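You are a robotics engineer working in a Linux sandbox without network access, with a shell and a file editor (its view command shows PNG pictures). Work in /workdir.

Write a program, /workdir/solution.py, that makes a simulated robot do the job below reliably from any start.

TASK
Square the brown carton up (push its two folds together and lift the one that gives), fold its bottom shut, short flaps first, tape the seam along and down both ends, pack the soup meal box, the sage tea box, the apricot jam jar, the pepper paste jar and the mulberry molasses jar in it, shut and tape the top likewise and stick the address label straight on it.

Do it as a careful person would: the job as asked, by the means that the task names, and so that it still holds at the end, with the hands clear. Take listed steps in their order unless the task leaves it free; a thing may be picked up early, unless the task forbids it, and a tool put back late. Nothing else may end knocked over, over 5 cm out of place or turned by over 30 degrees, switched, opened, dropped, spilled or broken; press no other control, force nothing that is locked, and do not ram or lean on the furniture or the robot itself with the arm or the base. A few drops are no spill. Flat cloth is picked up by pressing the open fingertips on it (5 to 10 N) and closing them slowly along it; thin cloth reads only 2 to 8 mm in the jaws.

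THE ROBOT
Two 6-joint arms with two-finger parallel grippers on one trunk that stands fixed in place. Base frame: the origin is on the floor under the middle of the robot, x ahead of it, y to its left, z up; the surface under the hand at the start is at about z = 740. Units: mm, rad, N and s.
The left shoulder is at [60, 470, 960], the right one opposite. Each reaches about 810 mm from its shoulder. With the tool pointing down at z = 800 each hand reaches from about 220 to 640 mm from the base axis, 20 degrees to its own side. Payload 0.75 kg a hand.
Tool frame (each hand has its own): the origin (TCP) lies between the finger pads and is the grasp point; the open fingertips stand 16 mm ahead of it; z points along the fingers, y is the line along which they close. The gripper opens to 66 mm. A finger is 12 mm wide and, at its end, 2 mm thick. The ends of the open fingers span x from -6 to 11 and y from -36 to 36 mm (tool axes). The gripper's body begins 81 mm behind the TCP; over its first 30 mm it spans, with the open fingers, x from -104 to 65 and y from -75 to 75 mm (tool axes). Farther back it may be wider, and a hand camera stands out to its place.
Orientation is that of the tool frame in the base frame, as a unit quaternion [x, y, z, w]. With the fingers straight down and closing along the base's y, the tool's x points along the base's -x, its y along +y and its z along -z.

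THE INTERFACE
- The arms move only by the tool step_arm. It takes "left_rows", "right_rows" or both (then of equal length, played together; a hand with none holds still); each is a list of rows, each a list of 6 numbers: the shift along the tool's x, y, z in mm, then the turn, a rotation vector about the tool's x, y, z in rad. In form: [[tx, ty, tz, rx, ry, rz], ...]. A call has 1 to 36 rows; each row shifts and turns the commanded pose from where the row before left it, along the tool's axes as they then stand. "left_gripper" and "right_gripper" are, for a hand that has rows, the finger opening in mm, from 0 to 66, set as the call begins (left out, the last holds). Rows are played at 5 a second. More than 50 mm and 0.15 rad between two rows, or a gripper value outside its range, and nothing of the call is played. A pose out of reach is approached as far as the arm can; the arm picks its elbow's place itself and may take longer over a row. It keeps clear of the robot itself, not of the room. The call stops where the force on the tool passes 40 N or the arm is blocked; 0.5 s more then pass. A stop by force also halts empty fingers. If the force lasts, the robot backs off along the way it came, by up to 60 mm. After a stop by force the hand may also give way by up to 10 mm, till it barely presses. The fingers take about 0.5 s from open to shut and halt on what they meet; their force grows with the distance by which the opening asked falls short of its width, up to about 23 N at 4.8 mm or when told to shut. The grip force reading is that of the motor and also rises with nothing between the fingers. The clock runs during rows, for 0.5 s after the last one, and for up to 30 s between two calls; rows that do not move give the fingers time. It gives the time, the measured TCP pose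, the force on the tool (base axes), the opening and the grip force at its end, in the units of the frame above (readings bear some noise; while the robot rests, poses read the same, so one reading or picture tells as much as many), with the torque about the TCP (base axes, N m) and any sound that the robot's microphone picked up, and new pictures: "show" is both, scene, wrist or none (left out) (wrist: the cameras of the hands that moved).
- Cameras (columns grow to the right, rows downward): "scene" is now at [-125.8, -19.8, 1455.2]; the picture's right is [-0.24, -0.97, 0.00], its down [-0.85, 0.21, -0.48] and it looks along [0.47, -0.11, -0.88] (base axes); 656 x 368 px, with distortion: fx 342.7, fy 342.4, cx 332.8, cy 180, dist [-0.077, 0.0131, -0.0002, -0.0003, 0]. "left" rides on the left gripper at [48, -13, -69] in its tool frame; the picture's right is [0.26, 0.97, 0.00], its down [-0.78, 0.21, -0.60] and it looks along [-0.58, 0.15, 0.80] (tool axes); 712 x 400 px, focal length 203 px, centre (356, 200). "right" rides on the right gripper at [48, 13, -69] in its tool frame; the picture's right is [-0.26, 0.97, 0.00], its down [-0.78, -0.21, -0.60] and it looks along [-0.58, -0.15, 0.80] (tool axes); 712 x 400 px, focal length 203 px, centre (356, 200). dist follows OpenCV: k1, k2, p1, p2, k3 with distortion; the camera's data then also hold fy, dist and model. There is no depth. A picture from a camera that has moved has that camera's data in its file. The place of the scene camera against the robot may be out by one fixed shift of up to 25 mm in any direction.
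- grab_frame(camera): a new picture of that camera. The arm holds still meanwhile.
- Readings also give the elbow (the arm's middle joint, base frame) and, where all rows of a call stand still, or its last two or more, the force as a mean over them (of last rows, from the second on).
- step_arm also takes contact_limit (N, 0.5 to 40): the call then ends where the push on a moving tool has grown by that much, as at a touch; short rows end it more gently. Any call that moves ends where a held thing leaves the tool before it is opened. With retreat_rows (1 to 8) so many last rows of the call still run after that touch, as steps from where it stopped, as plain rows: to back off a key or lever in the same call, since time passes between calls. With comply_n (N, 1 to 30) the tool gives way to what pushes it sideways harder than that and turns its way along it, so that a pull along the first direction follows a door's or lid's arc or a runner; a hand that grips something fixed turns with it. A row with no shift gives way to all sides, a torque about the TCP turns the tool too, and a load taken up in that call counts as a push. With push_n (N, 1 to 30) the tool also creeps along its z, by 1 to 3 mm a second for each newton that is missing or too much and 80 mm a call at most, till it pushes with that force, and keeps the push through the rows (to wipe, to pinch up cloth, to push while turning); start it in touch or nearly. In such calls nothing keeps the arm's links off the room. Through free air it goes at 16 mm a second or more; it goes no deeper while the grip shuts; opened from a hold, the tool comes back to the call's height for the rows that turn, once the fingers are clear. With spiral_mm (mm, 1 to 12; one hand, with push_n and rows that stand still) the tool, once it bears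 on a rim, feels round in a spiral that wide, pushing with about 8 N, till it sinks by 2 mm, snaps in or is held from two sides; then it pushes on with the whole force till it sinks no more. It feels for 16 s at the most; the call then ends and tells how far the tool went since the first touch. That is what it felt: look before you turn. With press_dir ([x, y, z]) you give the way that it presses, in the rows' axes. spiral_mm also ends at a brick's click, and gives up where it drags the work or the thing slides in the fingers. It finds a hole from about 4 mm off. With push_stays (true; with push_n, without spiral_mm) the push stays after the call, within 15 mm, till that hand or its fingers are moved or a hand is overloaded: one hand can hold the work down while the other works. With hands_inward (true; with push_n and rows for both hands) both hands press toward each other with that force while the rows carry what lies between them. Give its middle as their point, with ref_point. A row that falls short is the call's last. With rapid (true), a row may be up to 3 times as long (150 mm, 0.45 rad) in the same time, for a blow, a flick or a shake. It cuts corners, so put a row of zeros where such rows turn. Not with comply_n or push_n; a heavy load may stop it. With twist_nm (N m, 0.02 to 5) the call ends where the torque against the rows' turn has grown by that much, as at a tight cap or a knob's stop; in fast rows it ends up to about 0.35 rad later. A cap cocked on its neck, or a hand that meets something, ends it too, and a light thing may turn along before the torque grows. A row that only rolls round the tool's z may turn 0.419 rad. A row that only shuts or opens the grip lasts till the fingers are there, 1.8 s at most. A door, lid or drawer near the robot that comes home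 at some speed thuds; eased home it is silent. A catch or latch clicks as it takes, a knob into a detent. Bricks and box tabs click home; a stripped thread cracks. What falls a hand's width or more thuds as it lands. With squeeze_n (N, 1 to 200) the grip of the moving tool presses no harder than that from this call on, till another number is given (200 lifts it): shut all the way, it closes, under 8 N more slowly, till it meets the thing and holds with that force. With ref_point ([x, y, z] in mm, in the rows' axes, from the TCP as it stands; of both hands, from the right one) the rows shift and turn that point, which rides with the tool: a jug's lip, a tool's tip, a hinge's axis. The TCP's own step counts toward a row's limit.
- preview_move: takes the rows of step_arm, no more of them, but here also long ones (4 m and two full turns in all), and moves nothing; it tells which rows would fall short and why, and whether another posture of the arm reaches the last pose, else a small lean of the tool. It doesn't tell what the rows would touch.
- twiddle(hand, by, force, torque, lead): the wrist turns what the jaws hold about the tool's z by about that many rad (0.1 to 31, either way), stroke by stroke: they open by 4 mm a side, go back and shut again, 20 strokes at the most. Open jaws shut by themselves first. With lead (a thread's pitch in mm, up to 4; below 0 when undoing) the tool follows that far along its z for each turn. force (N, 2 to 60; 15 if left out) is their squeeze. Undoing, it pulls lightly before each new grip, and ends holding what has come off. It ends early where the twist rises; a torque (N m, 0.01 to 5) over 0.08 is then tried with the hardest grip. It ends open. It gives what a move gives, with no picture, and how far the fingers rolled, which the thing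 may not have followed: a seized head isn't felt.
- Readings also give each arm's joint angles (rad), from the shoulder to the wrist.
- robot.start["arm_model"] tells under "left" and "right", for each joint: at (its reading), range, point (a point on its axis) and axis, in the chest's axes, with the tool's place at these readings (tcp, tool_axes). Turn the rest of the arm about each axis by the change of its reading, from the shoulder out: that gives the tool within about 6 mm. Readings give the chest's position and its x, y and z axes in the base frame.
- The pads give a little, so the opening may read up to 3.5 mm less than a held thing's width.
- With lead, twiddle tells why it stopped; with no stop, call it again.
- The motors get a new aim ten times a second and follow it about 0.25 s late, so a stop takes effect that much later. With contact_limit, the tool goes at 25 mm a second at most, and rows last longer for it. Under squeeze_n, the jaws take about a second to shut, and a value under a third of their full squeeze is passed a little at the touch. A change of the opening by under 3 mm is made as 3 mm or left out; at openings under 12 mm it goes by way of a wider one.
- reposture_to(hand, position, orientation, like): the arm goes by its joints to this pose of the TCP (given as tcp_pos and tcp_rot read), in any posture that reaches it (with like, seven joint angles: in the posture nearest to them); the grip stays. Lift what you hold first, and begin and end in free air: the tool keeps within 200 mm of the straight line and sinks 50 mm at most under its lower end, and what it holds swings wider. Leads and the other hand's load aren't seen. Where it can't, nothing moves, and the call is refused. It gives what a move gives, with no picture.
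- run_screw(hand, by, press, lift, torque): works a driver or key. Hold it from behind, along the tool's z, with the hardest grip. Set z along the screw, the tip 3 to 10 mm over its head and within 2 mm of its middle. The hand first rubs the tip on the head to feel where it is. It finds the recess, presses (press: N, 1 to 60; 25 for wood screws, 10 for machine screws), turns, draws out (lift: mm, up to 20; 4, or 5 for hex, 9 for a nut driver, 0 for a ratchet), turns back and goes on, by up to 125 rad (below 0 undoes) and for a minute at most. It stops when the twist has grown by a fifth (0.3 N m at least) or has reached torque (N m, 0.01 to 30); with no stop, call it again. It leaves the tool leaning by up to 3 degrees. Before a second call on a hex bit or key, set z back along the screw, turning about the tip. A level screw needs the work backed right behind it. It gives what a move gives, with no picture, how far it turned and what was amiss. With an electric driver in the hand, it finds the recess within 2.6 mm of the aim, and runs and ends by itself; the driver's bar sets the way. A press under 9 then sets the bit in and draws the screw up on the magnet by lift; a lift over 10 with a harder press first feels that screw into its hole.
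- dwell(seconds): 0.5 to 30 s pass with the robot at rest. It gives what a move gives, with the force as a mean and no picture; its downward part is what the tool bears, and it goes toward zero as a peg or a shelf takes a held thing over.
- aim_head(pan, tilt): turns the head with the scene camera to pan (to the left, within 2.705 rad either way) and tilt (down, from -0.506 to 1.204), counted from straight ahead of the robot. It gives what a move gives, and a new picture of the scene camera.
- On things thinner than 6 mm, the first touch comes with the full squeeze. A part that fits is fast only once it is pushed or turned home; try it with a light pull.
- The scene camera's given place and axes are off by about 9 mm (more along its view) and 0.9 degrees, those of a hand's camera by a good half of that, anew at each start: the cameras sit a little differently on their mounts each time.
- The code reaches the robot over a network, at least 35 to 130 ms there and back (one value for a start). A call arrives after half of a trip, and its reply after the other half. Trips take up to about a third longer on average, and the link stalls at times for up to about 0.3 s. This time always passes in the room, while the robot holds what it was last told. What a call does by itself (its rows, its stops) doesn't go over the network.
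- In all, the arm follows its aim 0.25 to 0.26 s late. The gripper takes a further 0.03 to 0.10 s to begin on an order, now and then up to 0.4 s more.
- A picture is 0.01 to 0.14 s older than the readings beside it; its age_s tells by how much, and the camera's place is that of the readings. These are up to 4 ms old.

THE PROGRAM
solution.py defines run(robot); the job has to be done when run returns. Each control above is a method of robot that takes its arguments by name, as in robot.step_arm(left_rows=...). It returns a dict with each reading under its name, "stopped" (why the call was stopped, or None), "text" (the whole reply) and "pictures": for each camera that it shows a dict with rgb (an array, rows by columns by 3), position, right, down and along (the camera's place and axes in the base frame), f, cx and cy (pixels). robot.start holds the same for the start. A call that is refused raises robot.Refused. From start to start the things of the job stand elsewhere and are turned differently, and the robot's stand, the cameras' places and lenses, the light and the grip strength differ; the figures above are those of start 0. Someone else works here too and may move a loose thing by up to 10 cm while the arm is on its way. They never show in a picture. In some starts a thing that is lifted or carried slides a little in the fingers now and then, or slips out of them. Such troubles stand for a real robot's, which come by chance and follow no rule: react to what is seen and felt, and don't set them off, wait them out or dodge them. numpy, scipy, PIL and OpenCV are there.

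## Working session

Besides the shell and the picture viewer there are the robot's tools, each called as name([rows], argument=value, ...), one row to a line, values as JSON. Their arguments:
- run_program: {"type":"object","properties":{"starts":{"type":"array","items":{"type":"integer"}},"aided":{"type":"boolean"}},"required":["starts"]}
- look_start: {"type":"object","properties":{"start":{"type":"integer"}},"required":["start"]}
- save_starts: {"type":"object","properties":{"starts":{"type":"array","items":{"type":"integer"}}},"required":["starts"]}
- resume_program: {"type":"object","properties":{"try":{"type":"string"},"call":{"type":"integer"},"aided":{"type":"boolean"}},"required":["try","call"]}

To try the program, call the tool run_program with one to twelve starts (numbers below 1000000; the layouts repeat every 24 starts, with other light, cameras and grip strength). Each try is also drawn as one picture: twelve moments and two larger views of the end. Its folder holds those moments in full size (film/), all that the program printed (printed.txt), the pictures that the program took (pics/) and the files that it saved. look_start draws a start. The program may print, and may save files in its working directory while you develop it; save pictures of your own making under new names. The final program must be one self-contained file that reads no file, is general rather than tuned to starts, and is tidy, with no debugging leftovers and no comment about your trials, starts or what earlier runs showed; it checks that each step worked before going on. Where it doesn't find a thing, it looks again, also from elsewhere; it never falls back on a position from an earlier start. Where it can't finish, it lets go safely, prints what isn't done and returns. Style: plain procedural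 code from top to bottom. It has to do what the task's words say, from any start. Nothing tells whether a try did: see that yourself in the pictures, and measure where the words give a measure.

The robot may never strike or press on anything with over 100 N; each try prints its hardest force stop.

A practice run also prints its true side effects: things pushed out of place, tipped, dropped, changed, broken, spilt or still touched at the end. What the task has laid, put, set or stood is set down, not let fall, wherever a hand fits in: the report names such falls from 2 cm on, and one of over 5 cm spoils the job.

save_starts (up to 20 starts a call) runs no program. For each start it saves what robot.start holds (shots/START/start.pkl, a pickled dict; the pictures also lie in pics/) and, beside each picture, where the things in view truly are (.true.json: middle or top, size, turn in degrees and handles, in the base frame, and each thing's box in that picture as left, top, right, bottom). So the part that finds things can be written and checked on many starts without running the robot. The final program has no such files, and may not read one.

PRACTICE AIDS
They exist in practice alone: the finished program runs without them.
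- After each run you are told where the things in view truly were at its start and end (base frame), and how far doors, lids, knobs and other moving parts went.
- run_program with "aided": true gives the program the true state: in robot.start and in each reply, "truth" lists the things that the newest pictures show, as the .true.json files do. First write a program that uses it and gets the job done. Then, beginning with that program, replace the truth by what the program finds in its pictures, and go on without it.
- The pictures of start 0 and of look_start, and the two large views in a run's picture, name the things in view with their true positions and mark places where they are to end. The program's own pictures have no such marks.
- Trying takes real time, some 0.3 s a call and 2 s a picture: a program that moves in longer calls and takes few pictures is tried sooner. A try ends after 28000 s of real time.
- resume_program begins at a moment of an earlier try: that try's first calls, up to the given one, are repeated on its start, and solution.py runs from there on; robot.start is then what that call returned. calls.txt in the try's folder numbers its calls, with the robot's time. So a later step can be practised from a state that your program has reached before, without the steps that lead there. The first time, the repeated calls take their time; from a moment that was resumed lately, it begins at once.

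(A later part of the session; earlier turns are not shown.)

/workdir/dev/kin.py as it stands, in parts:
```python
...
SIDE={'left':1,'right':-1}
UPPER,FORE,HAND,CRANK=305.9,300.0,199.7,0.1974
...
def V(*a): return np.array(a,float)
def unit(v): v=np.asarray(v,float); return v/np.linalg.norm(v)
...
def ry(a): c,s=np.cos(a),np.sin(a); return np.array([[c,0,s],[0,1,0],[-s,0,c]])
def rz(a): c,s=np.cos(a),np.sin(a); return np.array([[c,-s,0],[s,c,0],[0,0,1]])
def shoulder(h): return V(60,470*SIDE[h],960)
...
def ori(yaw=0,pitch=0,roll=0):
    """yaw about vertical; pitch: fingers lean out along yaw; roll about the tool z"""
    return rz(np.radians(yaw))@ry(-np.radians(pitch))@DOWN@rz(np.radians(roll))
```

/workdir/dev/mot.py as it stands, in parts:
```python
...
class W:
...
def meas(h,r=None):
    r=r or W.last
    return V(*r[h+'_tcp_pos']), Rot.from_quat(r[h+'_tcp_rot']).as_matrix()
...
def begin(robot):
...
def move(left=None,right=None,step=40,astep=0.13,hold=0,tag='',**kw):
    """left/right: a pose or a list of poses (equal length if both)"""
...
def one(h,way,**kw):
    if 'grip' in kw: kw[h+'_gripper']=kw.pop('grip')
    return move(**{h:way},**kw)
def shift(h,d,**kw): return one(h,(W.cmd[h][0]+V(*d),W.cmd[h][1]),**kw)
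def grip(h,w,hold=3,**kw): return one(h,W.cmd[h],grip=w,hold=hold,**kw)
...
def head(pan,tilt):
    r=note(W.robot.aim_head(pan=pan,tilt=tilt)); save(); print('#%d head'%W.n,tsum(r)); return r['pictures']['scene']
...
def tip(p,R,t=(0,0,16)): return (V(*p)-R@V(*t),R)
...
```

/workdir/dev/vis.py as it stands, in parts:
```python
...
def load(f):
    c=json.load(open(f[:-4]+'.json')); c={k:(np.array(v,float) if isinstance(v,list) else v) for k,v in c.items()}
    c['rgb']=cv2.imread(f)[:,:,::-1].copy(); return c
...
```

```bash
cd /workdir; ls; ls runs; cat dev/kin.py; cat dev/mot.py; cat dev/vis.py; cat m; cat solution.py
```

```text
dev
m
mont.py
pics
runs
shots
solution.py
start0
tmp
002_start1
003_start0
004_start0
005_start0
006_start0
007_start0
008_start0
009_start0
010_start0
011_start0
012_start0
013_start0
import numpy as np
from scipy.spatial.transform import Rotation as Rot
np.set_printoptions(precision=1, suppress=True, linewidth=200)
SIDE={'left':1,'right':-1}
UPPER,FORE,HAND,CRANK=305.9,300.0,199.7,0.1974
LIM=np.array([[-3.054,3.054],[-1.815,1.2217],[0.035,3.106],[-3.054,3.054],[-1.832,2.199],[-3.054,3.054]])
def V(*a): return np.array(a,float)
def unit(v): v=np.asarray(v,float); return v/np.linalg.norm(v)
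def rx(a): c,s=np.cos(a),np.sin(a); return np.array([[1,0,0],[0,c,-s],[0,s,c]])
def ry(a): c,s=np.cos(a),np.sin(a); return np.array([[c,0,s],[0,1,0],[-s,0,c]])
def rz(a): c,s=np.cos(a),np.sin(a); return np.array([[c,-s,0],[s,c,0],[0,0,1]])
def shoulder(h): return V(60,470*SIDE[h],960)
def fk(h,q,full=False):
    s=-SIDE[h]
    A=rz(s*q[0]); e=shoulder(h)+A@ry(q[1]+CRANK)@V(0,0,UPPER)
    B=A@ry(q[1]+q[2]); w=e+B@V(0,0,FORE)
    R=B@rz(s*q[3])@ry(q[4])@rz(s*q[5])
    p=w+R[:,2]*HAND
    return (p,R,e,w) if full else (p,R)
def ik(h,p,R,near=None):
    s=-SIDE[h]
    w=p-R[:,2]*HAND-shoulder(h); d=np.linalg.norm(w)
    if d>UPPER+FORE-1 or d<60: return None
    az=np.arctan2(w[1],w[0])
    up=np.arctan2(np.hypot(w[0],w[1]),w[2])-np.arccos((UPPER**2+d*d-FORE**2)/(2*UPPER*d))
    bend=np.pi-np.arccos((UPPER**2+FORE**2-d*d)/(2*UPPER*FORE))
    q2=up-CRANK; q3=bend+CRANK
    M=(rz(az)@ry(q2+q3)).T@R
    b=np.arccos(np.clip(M[2,2],-1,1)); a=np.arctan2(M[1,2],M[0,2]); c=np.arctan2(M[2,1],-M[2,0])
    wrap=lambda x:(x+np.pi)%(2*np.pi)-np.pi
    sols=[V(s*az,q2,q3,s*a,b,s*c),V(s*az,q2,q3,s*wrap(a+np.pi),-b,s*wrap(c+np.pi))]
    if near is None: return sols[0]
    return min(sols,key=lambda q:np.abs(q-near).sum())
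def margin(q):
    return -1 if q is None else min((q-LIM[:,0]).min(),(LIM[:,1]-q).min())
def aim(z,x):
    z=unit(z); x=unit(x-np.dot(x,z)*z); return np.column_stack([x,np.cross(z,x),z])
DOWN=np.array([[-1,0,0],[0,1,0],[0,0,-1.]])
def ori(yaw=0,pitch=0,roll=0):
    """yaw about vertical; pitch: fingers lean out along yaw; roll about the tool z"""
    return rz(np.radians(yaw))@ry(-np.radians(pitch))@DOWN@rz(np.radians(roll))
from kin import *
import cv2, re, pickle, glob, os, json
class W:
    nogun=True; robot=None; last=None; n=0; cmd={}; verbose=True; truth={}; memo={}
def meas(h,r=None):
    r=r or W.last
    return V(*r[h+'_tcp_pos']), Rot.from_quat(r[h+'_tcp_rot']).as_matrix()
def joints(h): return np.delete(np.array(W.last[h+'_joint angles']),2)
def force(h): return V(*W.last[h+'_ft_force'])
def note(r):
    W.n+=1
    if 'time_s' in r: W.last=r
    for t in r.get('truth') or []: W.truth[t['name']]=t
    for c,p in (r.get('pictures') or {}).items():
        os.makedirs('im',exist_ok=True)
        cv2.imwrite(f'im/{W.n:03d}{c[0]}.png',p['rgb'][:,:,::-1])
        d={k:(v.tolist() if hasattr(v,'tolist') else v) for k,v in p.items() if k!='rgb'}
        json.dump(d,open(f'im/{W.n:03d}{c[0]}.json','w'))
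        json.dump(dict(truth=r.get('truth'),read={k:v for k,v in W.last.items() if k not in('pictures','truth','text','arm_model')}),open(f'im/{W.n:03d}.true','w'))
    return r
def save():
    os.makedirs('st',exist_ok=True)
    pickle.dump(dict(n=W.n,cmd=W.cmd,truth=W.truth,memo=W.memo,t=W.last['time_s']),open(f'st/{W.n:04d}.pkl','wb'))
def begin(robot):
    W.robot=robot; W.last=robot.start; W.n=-1; note(robot.start)
    W.cmd={h:meas(h) for h in SIDE}
    if robot.start['time_s']>0:
        best=None
        for f in sorted(glob.glob('/workdir/runs/*/st/*.pkl'),reverse=True):
            s=pickle.load(open(f,'rb'))
            if abs(s['t']-robot.start['time_s'])<0.051 and all(np.linalg.norm(s['cmd'][h][0]-meas(h)[0])<60 for h in SIDE): best=s; print('resumed from',f); break
        if best: W.n=best['n']; W.cmd=best['cmd']; W.truth=best['truth']; W.memo=best['memo']; note(robot.start); W.n-=1
def between(a,b,t):
    return a[0]+(b[0]-a[0])*t, a[1]@Rot.from_rotvec(Rot.from_matrix(a[1].T@b[1]).as_rotvec()*t).as_matrix()
def gap(a,b): return np.linalg.norm(a[0]-b[0]), np.linalg.norm(Rot.from_matrix(a[1].T@b[1]).as_rotvec())
def row(a,b): return [float(x) for x in np.r_[a[1].T@(b[0]-a[0]),Rot.from_matrix(a[1].T@b[1]).as_rotvec()]]
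def tsum(r=None):
    out=[]
    for t in (r or W.last).get('truth') or []:
        n=t['name'].replace('brown carton','C')
        if 'moves' in t: out.append(n[2:].replace('bottom flap','B').replace('top flap','T').replace(' ','')+'=%d'%t['now'])
        elif n=='C': out.append('C%s y%d t%d'%([int(x) for x in t['centre']],t['yaw'],t['tilt']))
        elif 'gun' in n: out.append('gun%s y%d t%d'%([int(x) for x in t['centre']],t['yaw'],t['tilt']))
    return ' '.join(sorted(o for o in out if not o.endswith('=0') and not (o.startswith('gun') and W.nogun)))
def move(left=None,right=None,step=40,astep=0.13,hold=0,tag='',**kw):
    """left/right: a pose or a list of poses (equal length if both)"""
    ways={h:([w] if isinstance(w,tuple) else list(w)) for h,w in (('left',left),('right',right)) if w is not None}
    path={h:[W.cmd[h]] for h in ways}
    for k in range(max(len(w) for w in ways.values())):
        ends={h:(V(*w[min(k,len(w)-1)][0]),w[min(k,len(w)-1)][1]) for h,w in ways.items()}
        n=int(max(1,*[np.ceil(max(g[0]/step,g[1]/astep)-1e-6) for g in [gap(path[h][-1],ends[h]) for h in ways]]))
        for h in ways:
            a=path[h][-1]; path[h]+=[between(a,ends[h],(i+1)/n) for i in range(n)]
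    for h in ways:
        path[h]+=[path[h][-1]]*hold
        q=joints(h); worst=9
        for P in path[h]:
            q2=ik(h,*P,near=q); worst=min(worst,margin(q2)); q=q if q2 is None else q2
        if worst<0.02: print('   !! reach',h,round(worst,2))
    N=len(next(iter(path.values())))-1
    show=kw.pop('show',None)
    for i in range(0,N,36):
        j=min(N,i+36)
        a={h+'_rows':[row(path[h][k],path[h][k+1]) for k in range(i,j)] for h in ways}
        if show and j==N: a['show']=show
        r=note(W.robot.step_arm(**a,**kw))
        for h in ways: W.cmd[h]=path[h][j]
        odd=[l for l in r['text'].split('\n') if l.split(':')[0].split('_')[0] not in ('left','right','time','chest position','chest axes','head pan, tilt') and 'joints allow' not in l]
        if W.verbose:
            s=''
            for h in ways:
                p,R=meas(h); s+=' %s %s e%s %s F%s w%.0f'%(h[0],p.round().astype(int),(p-W.cmd[h][0]).round().astype(int),np.degrees(Rot.from_matrix(R@W.cmd[h][1].T).as_rotvec()).round().astype(int),force(h).round().astype(int),r[h+'_gripper_width'])
            print('#%d %s%s'%(W.n,tag,s),*[o.replace('the force on the tool changed by as much as was asked; the commanded pose now lies on the row','').replace("'s line, as far along as the tool got",'touch') for o in odd],tsum() if r['pictures'] else '')
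        if r['stopped'] and "on the row's line" in r['text']:
            k=i+int(re.search(r'in row (\d+)',r['text']).group(1))
            for h in ways:
                a,b=path[h][k-1],path[h][k]; d=b[0]-a[0]
                t=(meas(h)[0]-a[0]).dot(d)/d.dot(d) if d.dot(d)>1e-6 else 1
                W.cmd[h]=(a[0]+d*t,between(a,b,np.clip(t,0,1))[1])
        elif r['stopped'] or 'push_n' in kw or 'comply_n' in kw:
            for h in ways: W.cmd[h]=meas(h)
        save()
        if r['stopped']: break
    return r
def one(h,way,**kw):
    if 'grip' in kw: kw[h+'_gripper']=kw.pop('grip')
    return move(**{h:way},**kw)
def shift(h,d,**kw): return one(h,(W.cmd[h][0]+V(*d),W.cmd[h][1]),**kw)
def grip(h,w,hold=3,**kw): return one(h,W.cmd[h],grip=w,hold=hold,**kw)
def snap(c='scene'):
    r=note(W.robot.grab_frame(camera=c)); save(); print('#%d snap %s'%(W.n,c),tsum(r)); return r['pictures'][c]
def head(pan,tilt):
    r=note(W.robot.aim_head(pan=pan,tilt=tilt)); save(); print('#%d head'%W.n,tsum(r)); return r['pictures']['scene']
def wait(s):
    r=note(W.robot.dwell(seconds=s)); save(); return r
def repose(h,P,like=None):
    a={} if like is None else dict(like=[float(x) for x in np.insert(like,2,0)])
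    r=note(W.robot.reposture_to(hand=h,position=[float(x) for x in P[0]],orientation=[float(x) for x in Rot.from_matrix(P[1]).as_quat()],**a))
    W.cmd[h]=(V(*P[0]),P[1]); save(); print('#%d repose'%W.n,h,meas(h)[0]-P[0],r['stopped'],joints(h).round(2).tolist()); return r
def campose(h,eye,target,up=(0,0,1)):
    """tool pose which puts the hand camera at eye, looking at target, picture upside down"""
    s=-SIDE[h]
    along=unit(V(-0.58,-0.15*s,0.80)); right=unit(V(-0.26*s,0.97,0)); right=unit(right-along*right.dot(along)); C=np.column_stack([right,np.cross(along,right),along])
    a=unit(V(*target)-V(*eye)); d=unit(V(*up)-a*a.dot(up)); Wd=np.column_stack([np.cross(d,a),d,a])
    R=Wd@C.T
    return V(*eye)-R@V(48,13*s,-69),R
def tip(p,R,t=(0,0,16)): return (V(*p)-R@V(*t),R)
def gun_truth():
    """gun frame at the roller's centre, in the tool, from the truth"""
    t=W.truth['red tape gun']; p,R=meas('right')
    hc=R.T@(V(*t['handles'][0])-p); d=unit(R.T@(V(*t['centre'])-V(*t['handles'][0])))
    y=V(0,1,0); z=unit(np.cross(d,y)); n=np.cross(z,d); a=np.arctan2(17,90.7)
    x=d*np.cos(a)-n*np.sin(a); G=np.column_stack([x,np.cross(z,x),z])
    return hc+G@V(232,-33.5,0),G
def gunpose(roller,lean,yaw=0):
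    o,G=W.memo['gun']
    Gw=rz(np.radians(yaw))@rx(np.radians(lean))@np.column_stack([V(0,0,-1),V(0,1,0),V(1,0,0)])
    R=Gw@G.T
    return V(*roller)-R@o,R
def roller():
    p,R=meas('right'); return p+R@W.memo['gun'][0]
import numpy as np, cv2, json
from kin import *
def load(f):
    c=json.load(open(f[:-4]+'.json')); c={k:(np.array(v,float) if isinstance(v,list) else v) for k,v in c.items()}
    c['rgb']=cv2.imread(f)[:,:,::-1].copy(); return c
def axes(c): return np.column_stack([c['right'],c['down'],c['along']])
def proj(c,P):
    Q=(np.asarray(P,float)-c['position'])@axes(c); x=Q[...,0]/Q[...,2]; y=Q[...,1]/Q[...,2]
    if 'dist' in c:
        k1,k2,p1,p2,k3=c['dist'][:5]; r=x*x+y*y; g=1+r*(k1+r*(k2+r*k3))
        x,y=x*g+2*p1*x*y+p2*(r+2*x*x), y*g+p1*(r+2*y*y)+2*p2*x*y
    return np.stack([c['f']*x+c['cx'],c.get('fy',c['f'])*y+c['cy']],-1)
def ray(c,uv):
    uv=np.asarray(uv,float); x0=(uv[...,0]-c['cx'])/c['f']; y0=(uv[...,1]-c['cy'])/c.get('fy',c['f']); x,y=x0,y0
    if 'dist' in c:
        k1,k2,p1,p2,k3=c['dist'][:5]
        for _ in range(12):
            r=x*x+y*y; g=1+r*(k1+r*(k2+r*k3))
            x,y=(x0-2*p1*x*y-p2*(r+2*x*x))/g,(y0-p1*(r+2*y*y)-2*p2*x*y)/g
    return np.stack([x,y,np.ones_like(x)],-1)@axes(c).T
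def onz(c,uv,z):
    d=ray(c,uv); return c['position']+d*((z-c['position'][2])/d[...,2])[...,None]
def rect(c,o,ex,ey,xr,yr,res=0.5,grid=20):
    X,Y=np.meshgrid(np.arange(xr[0],xr[1],res),np.arange(yr[1],yr[0],-res))
    uv=proj(c,V(*o)+X[...,None]*V(*ex)+Y[...,None]*V(*ey)).astype(np.float32)
    im=cv2.remap(c['rgb'],uv[...,0]-0.5,uv[...,1]-0.5,cv2.INTER_CUBIC)[:,:,::-1].copy()
    if grid:
        for x in range(int(np.ceil(xr[0]/grid))*grid,int(xr[1]),grid):
            for y in range(int(np.ceil(yr[0]/grid))*grid,int(yr[1]),grid):
                cv2.circle(im,(int((x-xr[0])/res),int((yr[1]-y)/res)),1,(255,255,0),-1)
            if x%(2*grid)==0: cv2.putText(im,str(x),(int((x-xr[0])/res)-8,12),0,0.35,(255,255,0),1)
        for y in range(int(np.ceil(yr[0]/grid))*grid,int(yr[1]),grid): cv2.putText(im,str(y),(0,int((yr[1]-y)/res)+4),0,0.35,(255,255,0),1)
    return im
#!/bin/bash
# m run cols scale names...
r=$(ls -d /workdir/runs/$1*|head -1); c=$2; s=$3; shift 3; f=""
for n in "$@"; do f="$f $(ls $r/im/$n.png)"; done
rm -f /workdir/tmp/m.png; python3 /workdir/mont.py /workdir/tmp/m.png $c $s $f
import sys; sys.path.insert(0,'/workdir/dev')
from mot import *
def run(robot):
    begin(robot)
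    RR=ori(86,15)
    def at(a,r=125,d=0,R=RR):
        t=np.radians(a); u=V(0,-np.cos(t),np.sin(t)); n=V(0,-np.sin(t),-np.cos(t))
        return tip(V(398,-323,743.5)+u*r+n*(10+d),R)
    one('right',[at(40,140,-10),at(55,135),at(70,135),at(85,135)],step=8,show='scene')
    shift('left',[0,20,40]); one('left',(V(330,100,950),ori(-60,20)),show='scene')
    RR=ori(86,35)
    for a in (95,105,115,125):
        one('right',at(a,135,R=RR),step=5,show='scene')
    one('right',at(100,135,R=RR),step=8,show='scene')
    one('right',at(80,135,20,R=RR),step=8,show='scene')
    one('right',at(80,135,60,R=RR),step=8,show='scene')
    wait(15); snap()
```

View /workdir/start0/pics/000_scene.png

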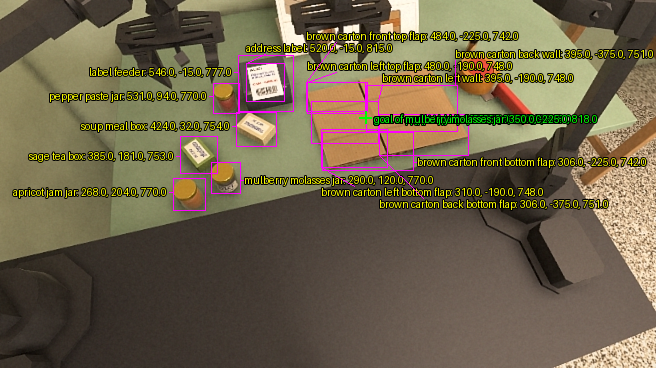

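```bash
cd /workdir; cat > dev/lay.py <<'E'
import sys; sys.path.insert(0,'/workdir/dev')
from kin import *
import json,glob,cv2
ims=[]
for s in range(12):
    T={}
    for f in glob.glob(f'/workdir/shots/{s}/pics/*.true.json'):
        d=json.load(open(f)); d=d if isinstance(d,list) else d.get('things',d)
        for t in d: T[t['name']]=t
    im=np.full((260,480,3),255,np.uint8); k=0.4
    P=lambda p:(int((450-p[1])*k),int((800-p[0])*k))
    def box(c,a,b,yaw,col):
        R=rz(np.radians(yaw)); pts=[P(V(*c)+R@V(i*a/2,j*b/2,0)) for i,j in((1,1),(1,-1),(-1,-1),(-1,1))]
        cv2.polylines(im,[np.array(pts)],True,col,1)
    for x in range(200,800,100): cv2.line(im,P((x,450)),P((x,-750)),(230,230,230))
    for y in range(-700,450,100): cv2.line(im,P((150,y)),P((800,y)),(230,230,230) if y else (150,150,150))
    for n,t in T.items():
        if n=='brown carton':
            R=rz(np.radians(t['yaw'])); box(V(*t['centre'])+R@V(75,0,0),370,254,t['yaw'],(0,90,160)); box(t['centre'],220,101,t['yaw'],(0,90,160))
        elif 'jar' in n and 'goal' not in n: cv2.circle(im,P(t['centre']),int(26*k),(0,0,255))
        elif 'carton' not in n and 'size' in t: box(t['centre'],t['size'][0],t['size'][1],t['yaw'],(0,150,0) if 'box' in n else (0,0,0))
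    cv2.putText(im,str(s),(4,16),0,0.6,(0,0,0)); cv2.rectangle(im,(0,0),(479,259),(0,0,0))
    ims.append(im)
    if s==0: print({n:{k:v for k,v in t.items() if k!='box'} for n,t in T.items() if 'flap' not in n or 'left bottom' in n})
cv2.imwrite('/workdir/tmp/lay.png',np.vstack([np.hstack(ims[i:i+3]) for i in range(0,12,3)]))
E
python3 dev/lay.py
```

```text
{'brown carton': {'name': 'brown carton', 'centre': [395.0, -225.0, 742.0], 'size': [220.0, 101.0, 4.0], 'yaw': -90.0, 'tilt': 0, 'foot_top_z': [740.0, 743.0]}, 'soup meal box': {'name': 'soup meal box', 'centre': [424.0, 32.0, 754.0], 'size': [52.0, 85.0, 28.0], 'yaw': -46.0, 'tilt': 0, 'foot_top_z': [740.0, 768.0]}, 'brown carton inside': {'name': 'brown carton inside', 'top': [350.0, -225.0, 818.0], 'size': [208.0, 138.0], 'yaw': -90.0}, 'sage tea box': {'name': 'sage tea box', 'centre': [385.0, 181.0, 753.0], 'size': [50.0, 80.0, 26.0], 'yaw': 118.0, 'tilt': 0, 'foot_top_z': [740.0, 766.0]}, 'apricot jam jar': {'name': 'apricot jam jar', 'centre': [268.0, 204.0, 770.0], 'size': [52.0, 52.0, 61.0], 'yaw': 156.0, 'tilt': 0, 'foot_top_z': [740.0, 801.0]}, 'pepper paste jar': {'name': 'pepper paste jar', 'centre': [531.0, 94.0, 770.0], 'size': [52.0, 52.0, 61.0], 'yaw': 77.0, 'tilt': 0, 'foot_top_z': [740.0, 801.0]}, 'mulberry molasses jar': {'name': 'mulberry molasses jar', 'centre': [290.0, 120.0, 770.0], 'size': [52.0, 52.0, 61.0], 'yaw': -90.0, 'tilt': 0, 'foot_top_z': [740.0, 801.0]}, 'address label': {'name': 'address label', 'centre': [520.0, -15.0, 815.0], 'size': [76.0, 114.0, 0.0], 'yaw': -90.0, 'tilt': 0, 'foot_top_z': [814.0, 816.0]}, 'brown carton left bottom flap': {'name': 'brown carton left bottom flap', 'centre': [310.0, -190.0, 748.0], 'handles': [[280.0, -214.0, 749.0]], 'moves': 'turns', 'axis':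 [0.0, -1.0, 0.03], 'pivot': [348.0, -190.0, 748.0], 'now': 0.0, 'shut_open': [90.0, 0.0]}, 'brown carton left wall': {'name': 'brown carton left wall', 'centre': [395.0, -190.0, 748.0], 'moves': 'turns', 'axis': [-1.0, 0.0, 0.0], 'pivot': [395.0, -265.0, 749.0], 'now': 2.0, 'shut_open': [90.0, 0.0]}, 'label feeder': {'name': 'label feeder', 'centre': [546.0, -15.0, 777.0], 'size': [120.0, 118.0, 75.0], 'yaw': -90.0, 'tilt': 0, 'foot_top_z': [740.0, 815.0]}, 'brown carton back wall': {'name': 'brown carton back wall', 'centre': [395.0, -375.0, 751.0], 'moves': 'turns', 'axis': [-1.0, 0.0, 0.0], 'pivot': [395.0, -485.0, 749.0], 'now': 178.0, 'shut_open': [90.0, 0.0]}}
```

View /workdir/tmp/lay.png

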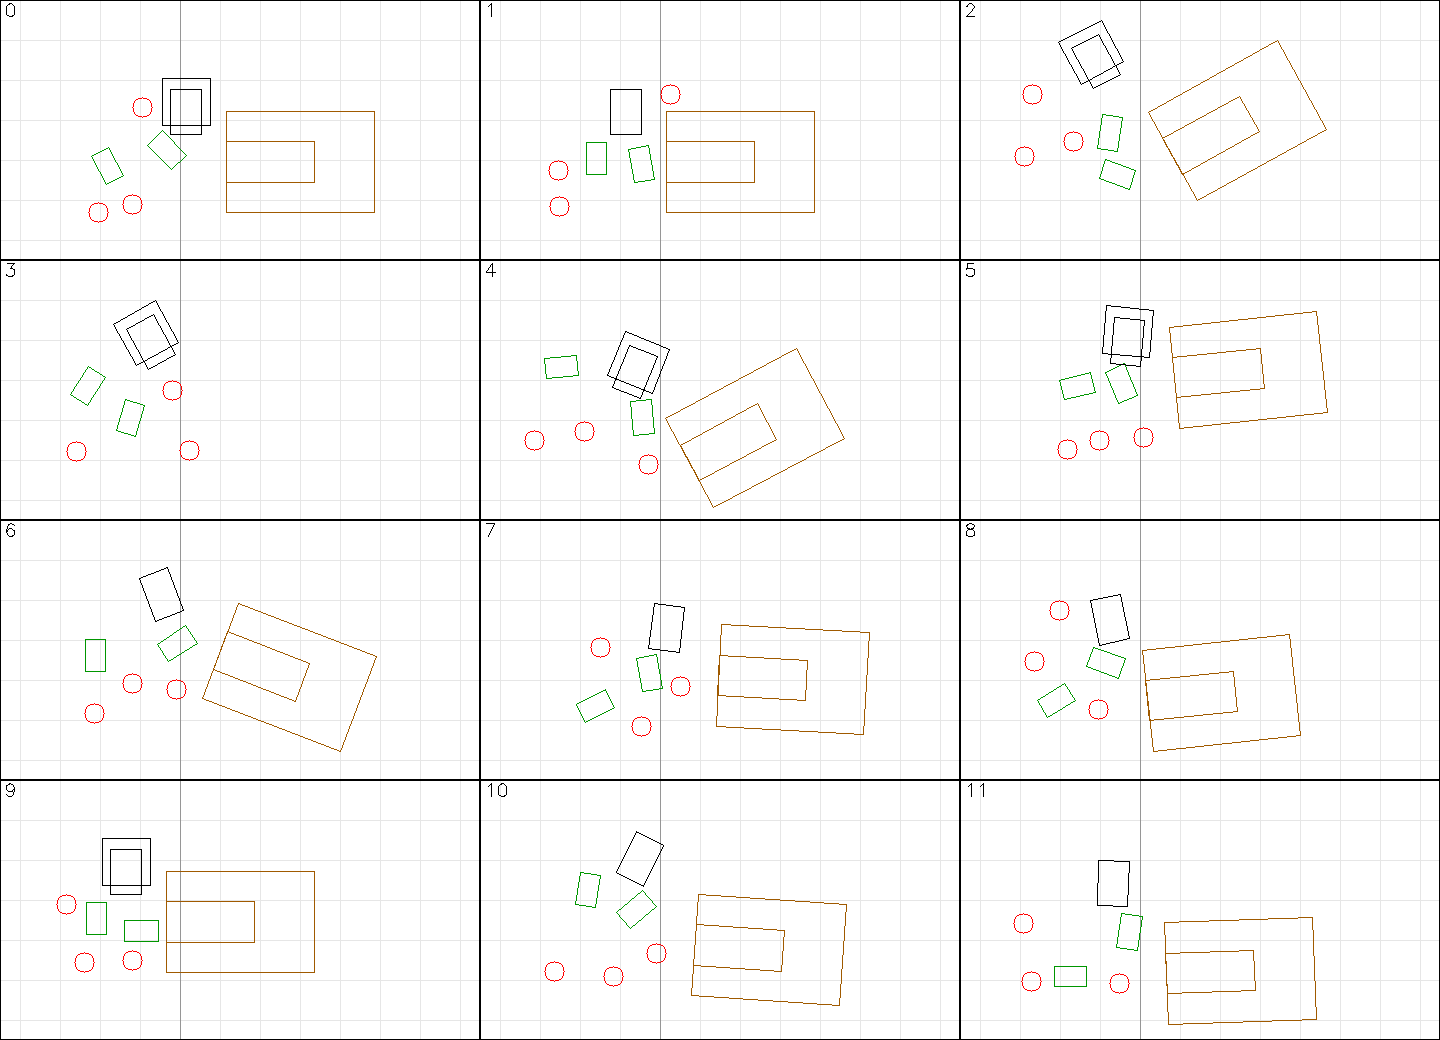

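```bash
cd /workdir; ls runs/007_start0 runs/008_start0; cut -c1-230 runs/007_start0/printed.txt | head -40; cat runs/007_start0/*.py 2>/dev/null | head -50
```

```text
runs/007_start0:
calls.txt
film
film.png
pics
printed.txt
solution.py
st

runs/008_start0:
calls.txt
film
film.png
pics
printed.txt
solution.py
st
#1  l [379 -84 862] e[-4  1  0] [0 0 0] F[-6  8  2] w0 r [ 396 -497  868] e[0 6 3] [1 0 0] F[-1  1  2] w66 
#2 head C[395, -225, 742] y-90 t0 backwall=178 leftwall=2
#3  l [381 -86 778] e[-2  2  0] [0 0 0] F[-6  7  3] w0 r [ 399 -493  785] e[4 5 4] [1 0 0] F[ 2 -1  2] w66 
#4  l [381 -86 771] e[-2  1  0] [0 0 0] F[-4  6  3] w0 r [ 398 -492  778] e[4 5 3] [1 0 0] F[1 0 2] w66 
#5  l [381 -87 765] e[-2  1  0] [0 0 0] F[-4  6  4] w0 r [ 399 -492  771] e[4 5 2] [1 0 0] F[1 0 2] w66 
#6  l [381 -87 760] e[-2  1  1] [0 0 0] F[-5  5  4] w0 r [ 399 -492  764] e[4 5 1] [1 0 0] F[ 1 -1  2] w66 
#7  l [382 -88 756] e[-1  0  2] [0 0 0] F[-7  8  5] w0 r [ 399 -492  758] e[4 5 2] [ 1 -1  0] F[1 0 2] w66 
#8  l [387 -93 756] e[3 3 3] [0 0 0] F[-7 11  7] w0 r [ 398 -492  758] e[ 3  5 -1] [1 0 0] F[1 0 2] w66 C[395, -225, 742] y-90 t0 backwall=178 leftwall=2 rightwall=2
#9  r [ 396 -486  758] e[ 2  3 -1] [1 0 0] F[ 1 -2  0] w66 C[397, -220, 742] y-91 t0 backwall=178 leftwall=2 rightwall=2
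#10  r [ 395 -486  758] e[ 0 -5 -1] [ 1  0 -1] F[ 1 -6 -1] w66 C[397, -220, 742] y-91 t0 backwall=178 leftwall=2 rightwall=2
#11  r [ 395 -484  758] e[  0 -10  -1] [ 1  0 -1] F[ 0 -9  2] w66 C[400, -218, 742] y-92 t0 backwall=178 leftwall=2 rightwall=2
#12  r [ 393 -481  758] e[ -2 -16  -1] [ 0  1 -2] F[ -2 -11   2] w66 C[402, -216, 742] y-92 t0 backwall=178 leftwall=2 rightwall=2
#13  r [ 391 -479  758] e[ -4 -22   0] [ 0  1 -3] F[ -5 -16   0] w66 C[404, -213, 742] y-93 t0 backwall=178 leftwall=2 rightwall=2
#14  r [ 391 -477  759] e[ -4 -28   0] [ 0  1 -3] F[ -5 -19   2] w66 C[405, -211, 742] y-94 t0 backwall=178 leftwall=2 rightwall=2
#15  r [ 388 -476  762] e[ -7 -27  -7] [ 0  2 -4] F[ -1 -18  -4] w66 C[405, -211, 743] y-94 t0 backwall=178 leftwall=2 rightwall=2
#16  r [ 389 -475  778] e[ -6 -28  -6] [ 0  1 -4] F[  0 -17  -4] w66 C[405, -211, 748] y-94 t3 backwall=178 leftwall=2 rightwall=2
#17  r [ 390 -472  805] e[ -5 -32  -5] [-1  2 -3] F[ -1 -18  -2] w66 C[405, -210, 756] y-94 t7 backwall=178 leftwall=2 rightwall=2
#18  r [ 394 -447  842] e[ -1 -25  -3] [-1  1 -3] F[ -1 -14   3] w66 C[406, -211, 742] y-94 t0 backwall=143 leftwall=36 rightwall=36
import sys; sys.path.insert(0,'/workdir/dev')
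from mot import *
def run(robot):
    begin(robot)
    RL=ori(-80,40,90); RR=ori(90,-10)
    move(left=tip([385,-95,850],RL),right=tip([395,-505,850],RR),left_gripper=0)
    head(-0.4,0.9)
    move(left=tip([385,-98,765],RL),right=tip([395,-500,765],RR))
    for i in range(4):
        move(left=(W.cmd['left'][0]+V(0,0,-6),RL),right=(W.cmd['right'][0]+V(0,0,-6),RR),step=3)
    move(left=(W.cmd['left'][0]+V(0,-8,0),RL),right=(W.cmd['right'][0]+V(0,0,2),RR),show='both')
    for i in range(6):
        shift('right',[0,8,0],step=3,show='scene')
    p0=W.cmd['right'][0]
    for a in (4,10,20,35):
        t=np.radians(a)
        one('right',(p0+V(0,150*(1-np.cos(t)),150*np.sin(t)),RR),step=8,show='scene')
```

```bash
cd /workdir; cat >> dev/mot.py <<'E'
def T(n): return W.truth[n]
def C(n): return V(*W.truth[n]['centre'])
def settle(h,P,tol=1.5,n=3,**kw):
    """go to P and work off the arm's lag"""
    one(h,P,**kw)
    for i in range(n):
        e=P[0]-meas(h)[0]
        if np.abs(e).max()<tol: break
        one(h,(W.cmd[h][0]+e,P[1]))
def reachori(h,p,yaw,least=0):
    """the most upright tool at p with closing axis across yaw, leaning away from the shoulder"""
    out=unit((p-shoulder(h))*V(1,1,0))
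    for lean in range(least,70,2):
        R=Rot.from_rotvec(np.cross(V(0,0,-1),out)*np.radians(lean)).as_matrix()@ori(yaw)
        if np.linalg.norm(p-R[:,2]*HAND-shoulder(h))<585: return R
def squeeze_ori(h,beta,phi,flip=False):
    """fingers toward the carton's end wall (beta off the vertical), turned about y by phi; camera on the low side"""
    s=SIDE[h]
    R=ori(-90*s,beta,0 if flip else 180)
    return ry(-np.radians(phi))@R
E
cat > solution.py <<'E'
import sys; sys.path.insert(0,'/workdir/dev')
from mot import *
def shiftgood(n,to,yaw,z):
    c=C(n); p=V(c[0],c[1],z); R=reachori('left',p+V(0,0,60),yaw)
    settle('left',(p+V(0,0,70),R),grip=66,show='wrist')
    shift('left',[0,0,-70],step=20,show='wrist')
    grip('left',0,hold=4)
    shift('left',[0,0,90],step=25)
    q=V(*to,z)
    settle('left',(q+V(0,0,90),R))
    shift('left',[0,0,-70],step=25)
    settle('left',(q,R),n=2,step=8)
    grip('left',66)
    shift('left',[0,0,90],show='scene')
    print(n,C(n))
def run(robot):
    begin(robot)
    shiftgood('soup meal box',(400,330),-46,760)
    shiftgood('mulberry molasses jar',(290,310),-60,785)
    RL=ori(-80,45,90); RR=ori(90,-10)
    move(left=tip([390,-95,850],RL),right=tip([395,-505,850],RR),left_gripper=0)
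    head(-0.3,0.95)
    move(left=tip([390,-98,765],RL),right=tip([395,-500,765],RR))
    move(left=tip([390,-100,738],RL),right=tip([395,-500,742],RR),step=5,show='both')
    shift('left',[0,-14,0],step=4,show='scene')
    shift('right',[0,48,0],step=5,show='scene')
    p0=W.cmd['right'][0]
    for a in (3,6,10,15,20,35):
        t=np.radians(a)
        one('right',(p0+V(0,150*(1-np.cos(t)),150*np.sin(t)),RR),step=8,show='scene')
E
```

```text
(no output)
```

run_program(starts=[0], aided=true)

```text
start 0: the program ran to its end; ended at 55 s after 42 calls; force stops 0; side effects: pc carton is still touched; pc carton back is still touched; pc carton left is still touched; picture: runs/014_start0/film.png
truly, at the start (base frame, mm): brown carton middle [395.0, -225.0, 742.0], turned -90.0 degrees; soup meal box middle [424.0, 32.0, 754.0], turned -46.0 degrees; brown carton inside top [350.0, -225.0, 818.0], turned -90.0 degrees; sage tea box middle [385.0, 181.0, 753.0], turned 118.0 degrees; apricot jam jar middle [268.0, 204.0, 770.0], turned 156.0 degrees; pepper paste jar middle [531.0, 94.0, 770.0], turned 77.0 degrees; mulberry molasses jar middle [290.0, 120.0, 770.0], turned -90.0 degrees; address label middle [520.0, -15.0, 815.0], turned -90.0 degrees; brown carton left bottom flap middle [310.0, -190.0, 748.0], turned to 0.0 degrees (shut 90.0, open 0.0); brown carton left wall middle [395.0, -190.0, 748.0], turned to 2.0 degrees (shut 90.0, open 0.0); brown carton front bottom flap middle [306.0, -225.0, 742.0], turned to 0.0 degrees (shut 90.0, open 0.0); brown carton left top flap middle [480.0, -190.0, 748.0], turned to 0.0 degrees (shut 90.0, open 0.0); brown carton front top flap middle [484.0, -225.0, 742.0], turned to 0.0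 degrees (shut 90.0, open 0.0); label feeder middle [546.0, -15.0, 777.0], turned -90.0 degrees; brown carton back bottom flap middle [306.0, -375.0, 751.0], turned to 0.0 degrees (shut 90.0, open 0.0); brown carton back wall middle [395.0, -375.0, 751.0], turned to 178.0 degrees (shut 90.0, open 0.0)
truly, at the end (base frame, mm): brown carton middle [408.0, -215.0, 742.0], turned -94.0 degrees; soup meal box middle [444.0, 49.0, 754.0], turned -47.0 degrees; brown carton inside top [363.0, -212.0, 819.0], turned -94.0 degrees; sage tea box middle [385.0, 181.0, 753.0], turned 118.0 degrees; apricot jam jar middle [268.0, 204.0, 770.0], turned 156.0 degrees; pepper paste jar middle [531.0, 94.0, 770.0], turned 77.0 degrees; mulberry molasses jar middle [290.0, 315.0, 770.0], turned -90.0 degrees; address label middle [520.0, -15.0, 815.0], turned -90.0 degrees; brown carton left wall middle [411.0, -164.0, 790.0], turned to 36.5 degrees (shut 90.0, open 0.0); brown carton right wall middle [397.0, -386.0, 787.0], turned to 36.5 degrees (shut 90.0, open 0.0); brown carton left bottom flap middle [327.0, -159.0, 790.0], turned to 0.0 degrees (shut 90.0, open 0.0); brown carton back wall middle [400.0, -335.0, 835.0], turned to 143.5 degrees (shut 90.0, open 0.0); brown carton right top flap middle [482.0, -391.0, 787.0], turned to 0.3 degrees (shut 90.0, open 0.0); brown carton right bottom flap middle [312.0, -380.0, 787.0], turned to -0.0 degrees (shut 90.0, open 0.0); brown carton left top flap middle [496.0, -170.0, 790.0], turned to -0.0 degrees (shut 90.0, open 0.0); brown carton back top flap middle [489.0, -341.0, 835.0], turned to 0.0 degrees (shut 90.0, open 0.0)
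truly, parts that move: brown carton left bottom flap turns from 90 (shut) to 0 (open) degrees: 0 at the start, 0 to 0 on the way, 0 at the end; brown carton left wall turns from 90 (shut) to 0 (open) degrees: 2 at the start, 2 to 36.5 on the way, 36.5 at the end; brown carton front bottom flap turns from 90 (shut) to 0 (open) degrees: 0 at the start, 0 to 0 on the way, 0 at the end; brown carton left top flap turns from 90 (shut) to 0 (open) degrees: 0 at the start, 0 to 0 on the way, -0 at the end; brown carton front top flap turns from 90 (shut) to 0 (open) degrees: 0 at the start, 0 to 0 on the way, 0 at the end; brown carton back bottom flap turns from 90 (shut) to 0 (open) degrees: 0 at the start, 0 to 0 on the way, 0 at the end; brown carton back wall turns from 90 (shut) to 0 (open) degrees: 178 at the start, 143.5 to 178 on the way, 143.5 at the end; brown carton back top flap turns from 90 (shut) to 0 (open) degrees: 0 at the start, 0 to 0 on the way, 0 at the end
] [0 0 0] F[-3  6  0] w66 C[395, -225, 742] y-90 t0 backwall=178 leftwall=2
#17  l [291 120 853] e[1 5 2] [0 0 0] F[-4  5  0] w66 
#18  l [290 118 854] e[1 3 1] [0 0 0] F[-3  5  0] w66 
#19  l [290 118 854] e[0 2 0] [0 0 0] F[-2  3  0] w66 
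#20  l [293 113 791] e[ 4 -4  7] [-1 -1  0] F[1 0 2] w66 C[395, -225, 742] y-90 t0 backwall=178 leftwall=2
#21  l [294 113 790] e[ 4 -4  6] [-1 -1  0] F[ 3 -2  8] w51 
#22  l [288 121 863] e[ -2   5 -11] [1 1 0] F[ 0  1 -6] w51 
#23  l [289 305 876] e[-1 -5  1] [0 0 0] F[ 5 -4 -2] w51 
#24  l [290 311 874] e[-1 -4  0] [-1  0  0] F[ 4 -5 -3] w51 
#25  l [294 309 810] e[ 3 -6  6] [-1 -1  0] F[0 0 0] w51 
#26  l [294 307 790] e[ 4 -3  5] [-1 -1  0] F[1 1 3] w51 
#27  l [294 307 790] e[ 9 -6 10] [-2 -1  0] F[ 2  0 19] w51 
#28  l [294 307 788] e[13 -9 13] [-2 -2  0] F[ 3  2 27] w52 
#29  l [286 313 779] e[ 5 -3  4] [-1 -1  0] F[1 0 1] w66 
#30  l [278 318 864] e[-4  2 -2] [0 1 0] F[-1  1 -4] w66 C[395, -225, 742] y-90 t0 backwall=178 leftwall=2
mulberry molasses jar [290. 315. 770.]
#31  l [387 -83 864] e[-1  1  3] [0 0 0] F[-6  8  1] w0 r [ 396 -498  867] e[2 5 1] [1 0 0] F[0 1 2] w66 
#32 head C[395, -225, 742] y-90 t0 backwall=178 leftwall=2
#33  l [387 -84 777] e[-1  3  1] [1 0 0] F[-4  6  4] w0 r [ 397 -493  786] e[2 4 5] [1 0 0] F[2 0 3] w66 
#34  l [389 -88 755] e[1 1 6] [0 0 0] F[-4  5  5] w0 r [ 396 -493  759] e[1 4 1] [1 0 0] F[1 0 2] w66 C[395, -225, 742] y-90 t0 backwall=178 leftwall=2 rightwall=2
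#35  l [395 -98 755] e[7 5 6] [0 0 1] F[-7 14 10] w0 C[395, -226, 742] y-90 t0 backwall=178 leftwall=2 rightwall=2
#36  r [ 391 -481  758] e[ -4 -32   0] [ 0  1 -3] F[ -8 -21   6] w66 C[407, -216, 742] y-94 t0 backwall=178 leftwall=2 rightwall=2
#37  r [ 389 -481  759] e[ -6 -32  -7] [-1  2 -3] F[  0 -20  -4] w66 C[407, -215, 742] y-94 t0 backwall=178 leftwall=2 rightwall=2
#38  r [ 389 -480  767] e[ -6 -32  -6] [-1  2 -4] F[  1 -18  -3] w66 C[407, -215, 745] y-94 t1 backwall=178 leftwall=2 rightwall=2
#39  r [ 388 -479  777] e[ -7 -32  -6] [-1  2 -4] F[ -1 -20  -2] w66 C[407, -215, 748] y-94 t3 backwall=178 leftwall=2 rightwall=2
#40  r [ 388 -478  790] e[ -7 -34  -6] [-1  2 -4] F[ -2 -19  -2] w66 C[407, -215, 751] y-94 t5 backwall=178 leftwall=2 rightwall=2
#41  r [ 389 -476  803] e[ -6 -36  -6] [-1  2 -4] F[ -2 -21  -1] w66 C[407, -214, 755] y-94 t7 backwall=178 leftwall=2 rightwall=2
#42  r [ 393 -451  842] e[ -2 -29  -2] [-1  1 -3] F[ -3 -16   5] w66 C[408, -215, 742] y-94 t0 backwall=143 leftwall=36 rightwall=36
```

```bash
cd /workdir; head -17 runs/014_start0/printed.txt | cut -c1-150; ls runs/014_start0/im | grep png | tr '\n' ' '; ./m 014 2 1 001l 004l 016l 020l
```

```text
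#1  l [422  31 834] e[-2 -1  4] [0 0 0] F[-8 10  1] w66 C[395, -225, 742] y-90 t0 backwall=178 leftwall=2
#2  l [424  32 828] e[-2 -1  2] [0 0 0] F[-7  9  0] w66 
#3  l [425  32 828] e[-1 -1  0] [0 0 0] F[-2  2  0] w66 
#4  l [425  32 828] e[ 0 -1 -2] [0 0 0] F[-3  3  0] w66 
#5  l [429  27 786] e[ 4 -6 25] [-1 -1  0] F[-10  12  22] w66 backwall=178 leftwall=2
#6  l [420  13 784] e[ -5 -20  24] [-2 -1 -1] F[-2 -3 18] w0 
#7  l [422  36 835] e[ -3   3 -15] [1 1 0] F[ 0  0 -3] w0 
#8  l [400 327 847] e[ 0 -3 -3] [-1  0  0] F[ 5 -2 -2] w0 
#9  l [400 330 850] e[-1 -3 -4] [-1  0  0] F[ 6 -3 -2] w0 
#10  l [402 328 790] e[ 2 -4  7] [-1 -1  0] F[1 0 3] w0 
#11  l [402 327 765] e[ 2 -3  5] [-1 -1  0] F[2 0 2] w0 
#12  l [401 327 760] e[ 2 -6  5] [-1 -1  0] F[ 1 -1  2] w0 
#13  l [400 330 759] e[ 2 -6  4] [-1 -1  0] F[ 1 -1  2] w0 
#14  l [399 330 758] e[ 2 -6  4] [-1 -1  0] F[ 1 -1  2] w66 
#15  l [391 336 840] e[-7  0 -5] [0 1 0] F[-1  0 -3] w66 backwall=178 leftwall=2
soup meal box [444.  49. 754.]
#16  l [290 125 859] e[0 5 4] [0 0 0] F[-3  6  0] w66 C[395, -225, 742] y-90 t0 backwall=178 leftwall=2
000l.png 000r.png 000s.png 001l.png 005l.png 015s.png 016l.png 020l.png 030s.png 032s.png 034l.png 034r.png 034s.png 035s.png 036s.png 037s.png 038s.png 039s.png 040s.png 041s.png 042s.png ls: cannot access '/workdir/runs/014_start0/im/004l.png': No such file or directory
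```

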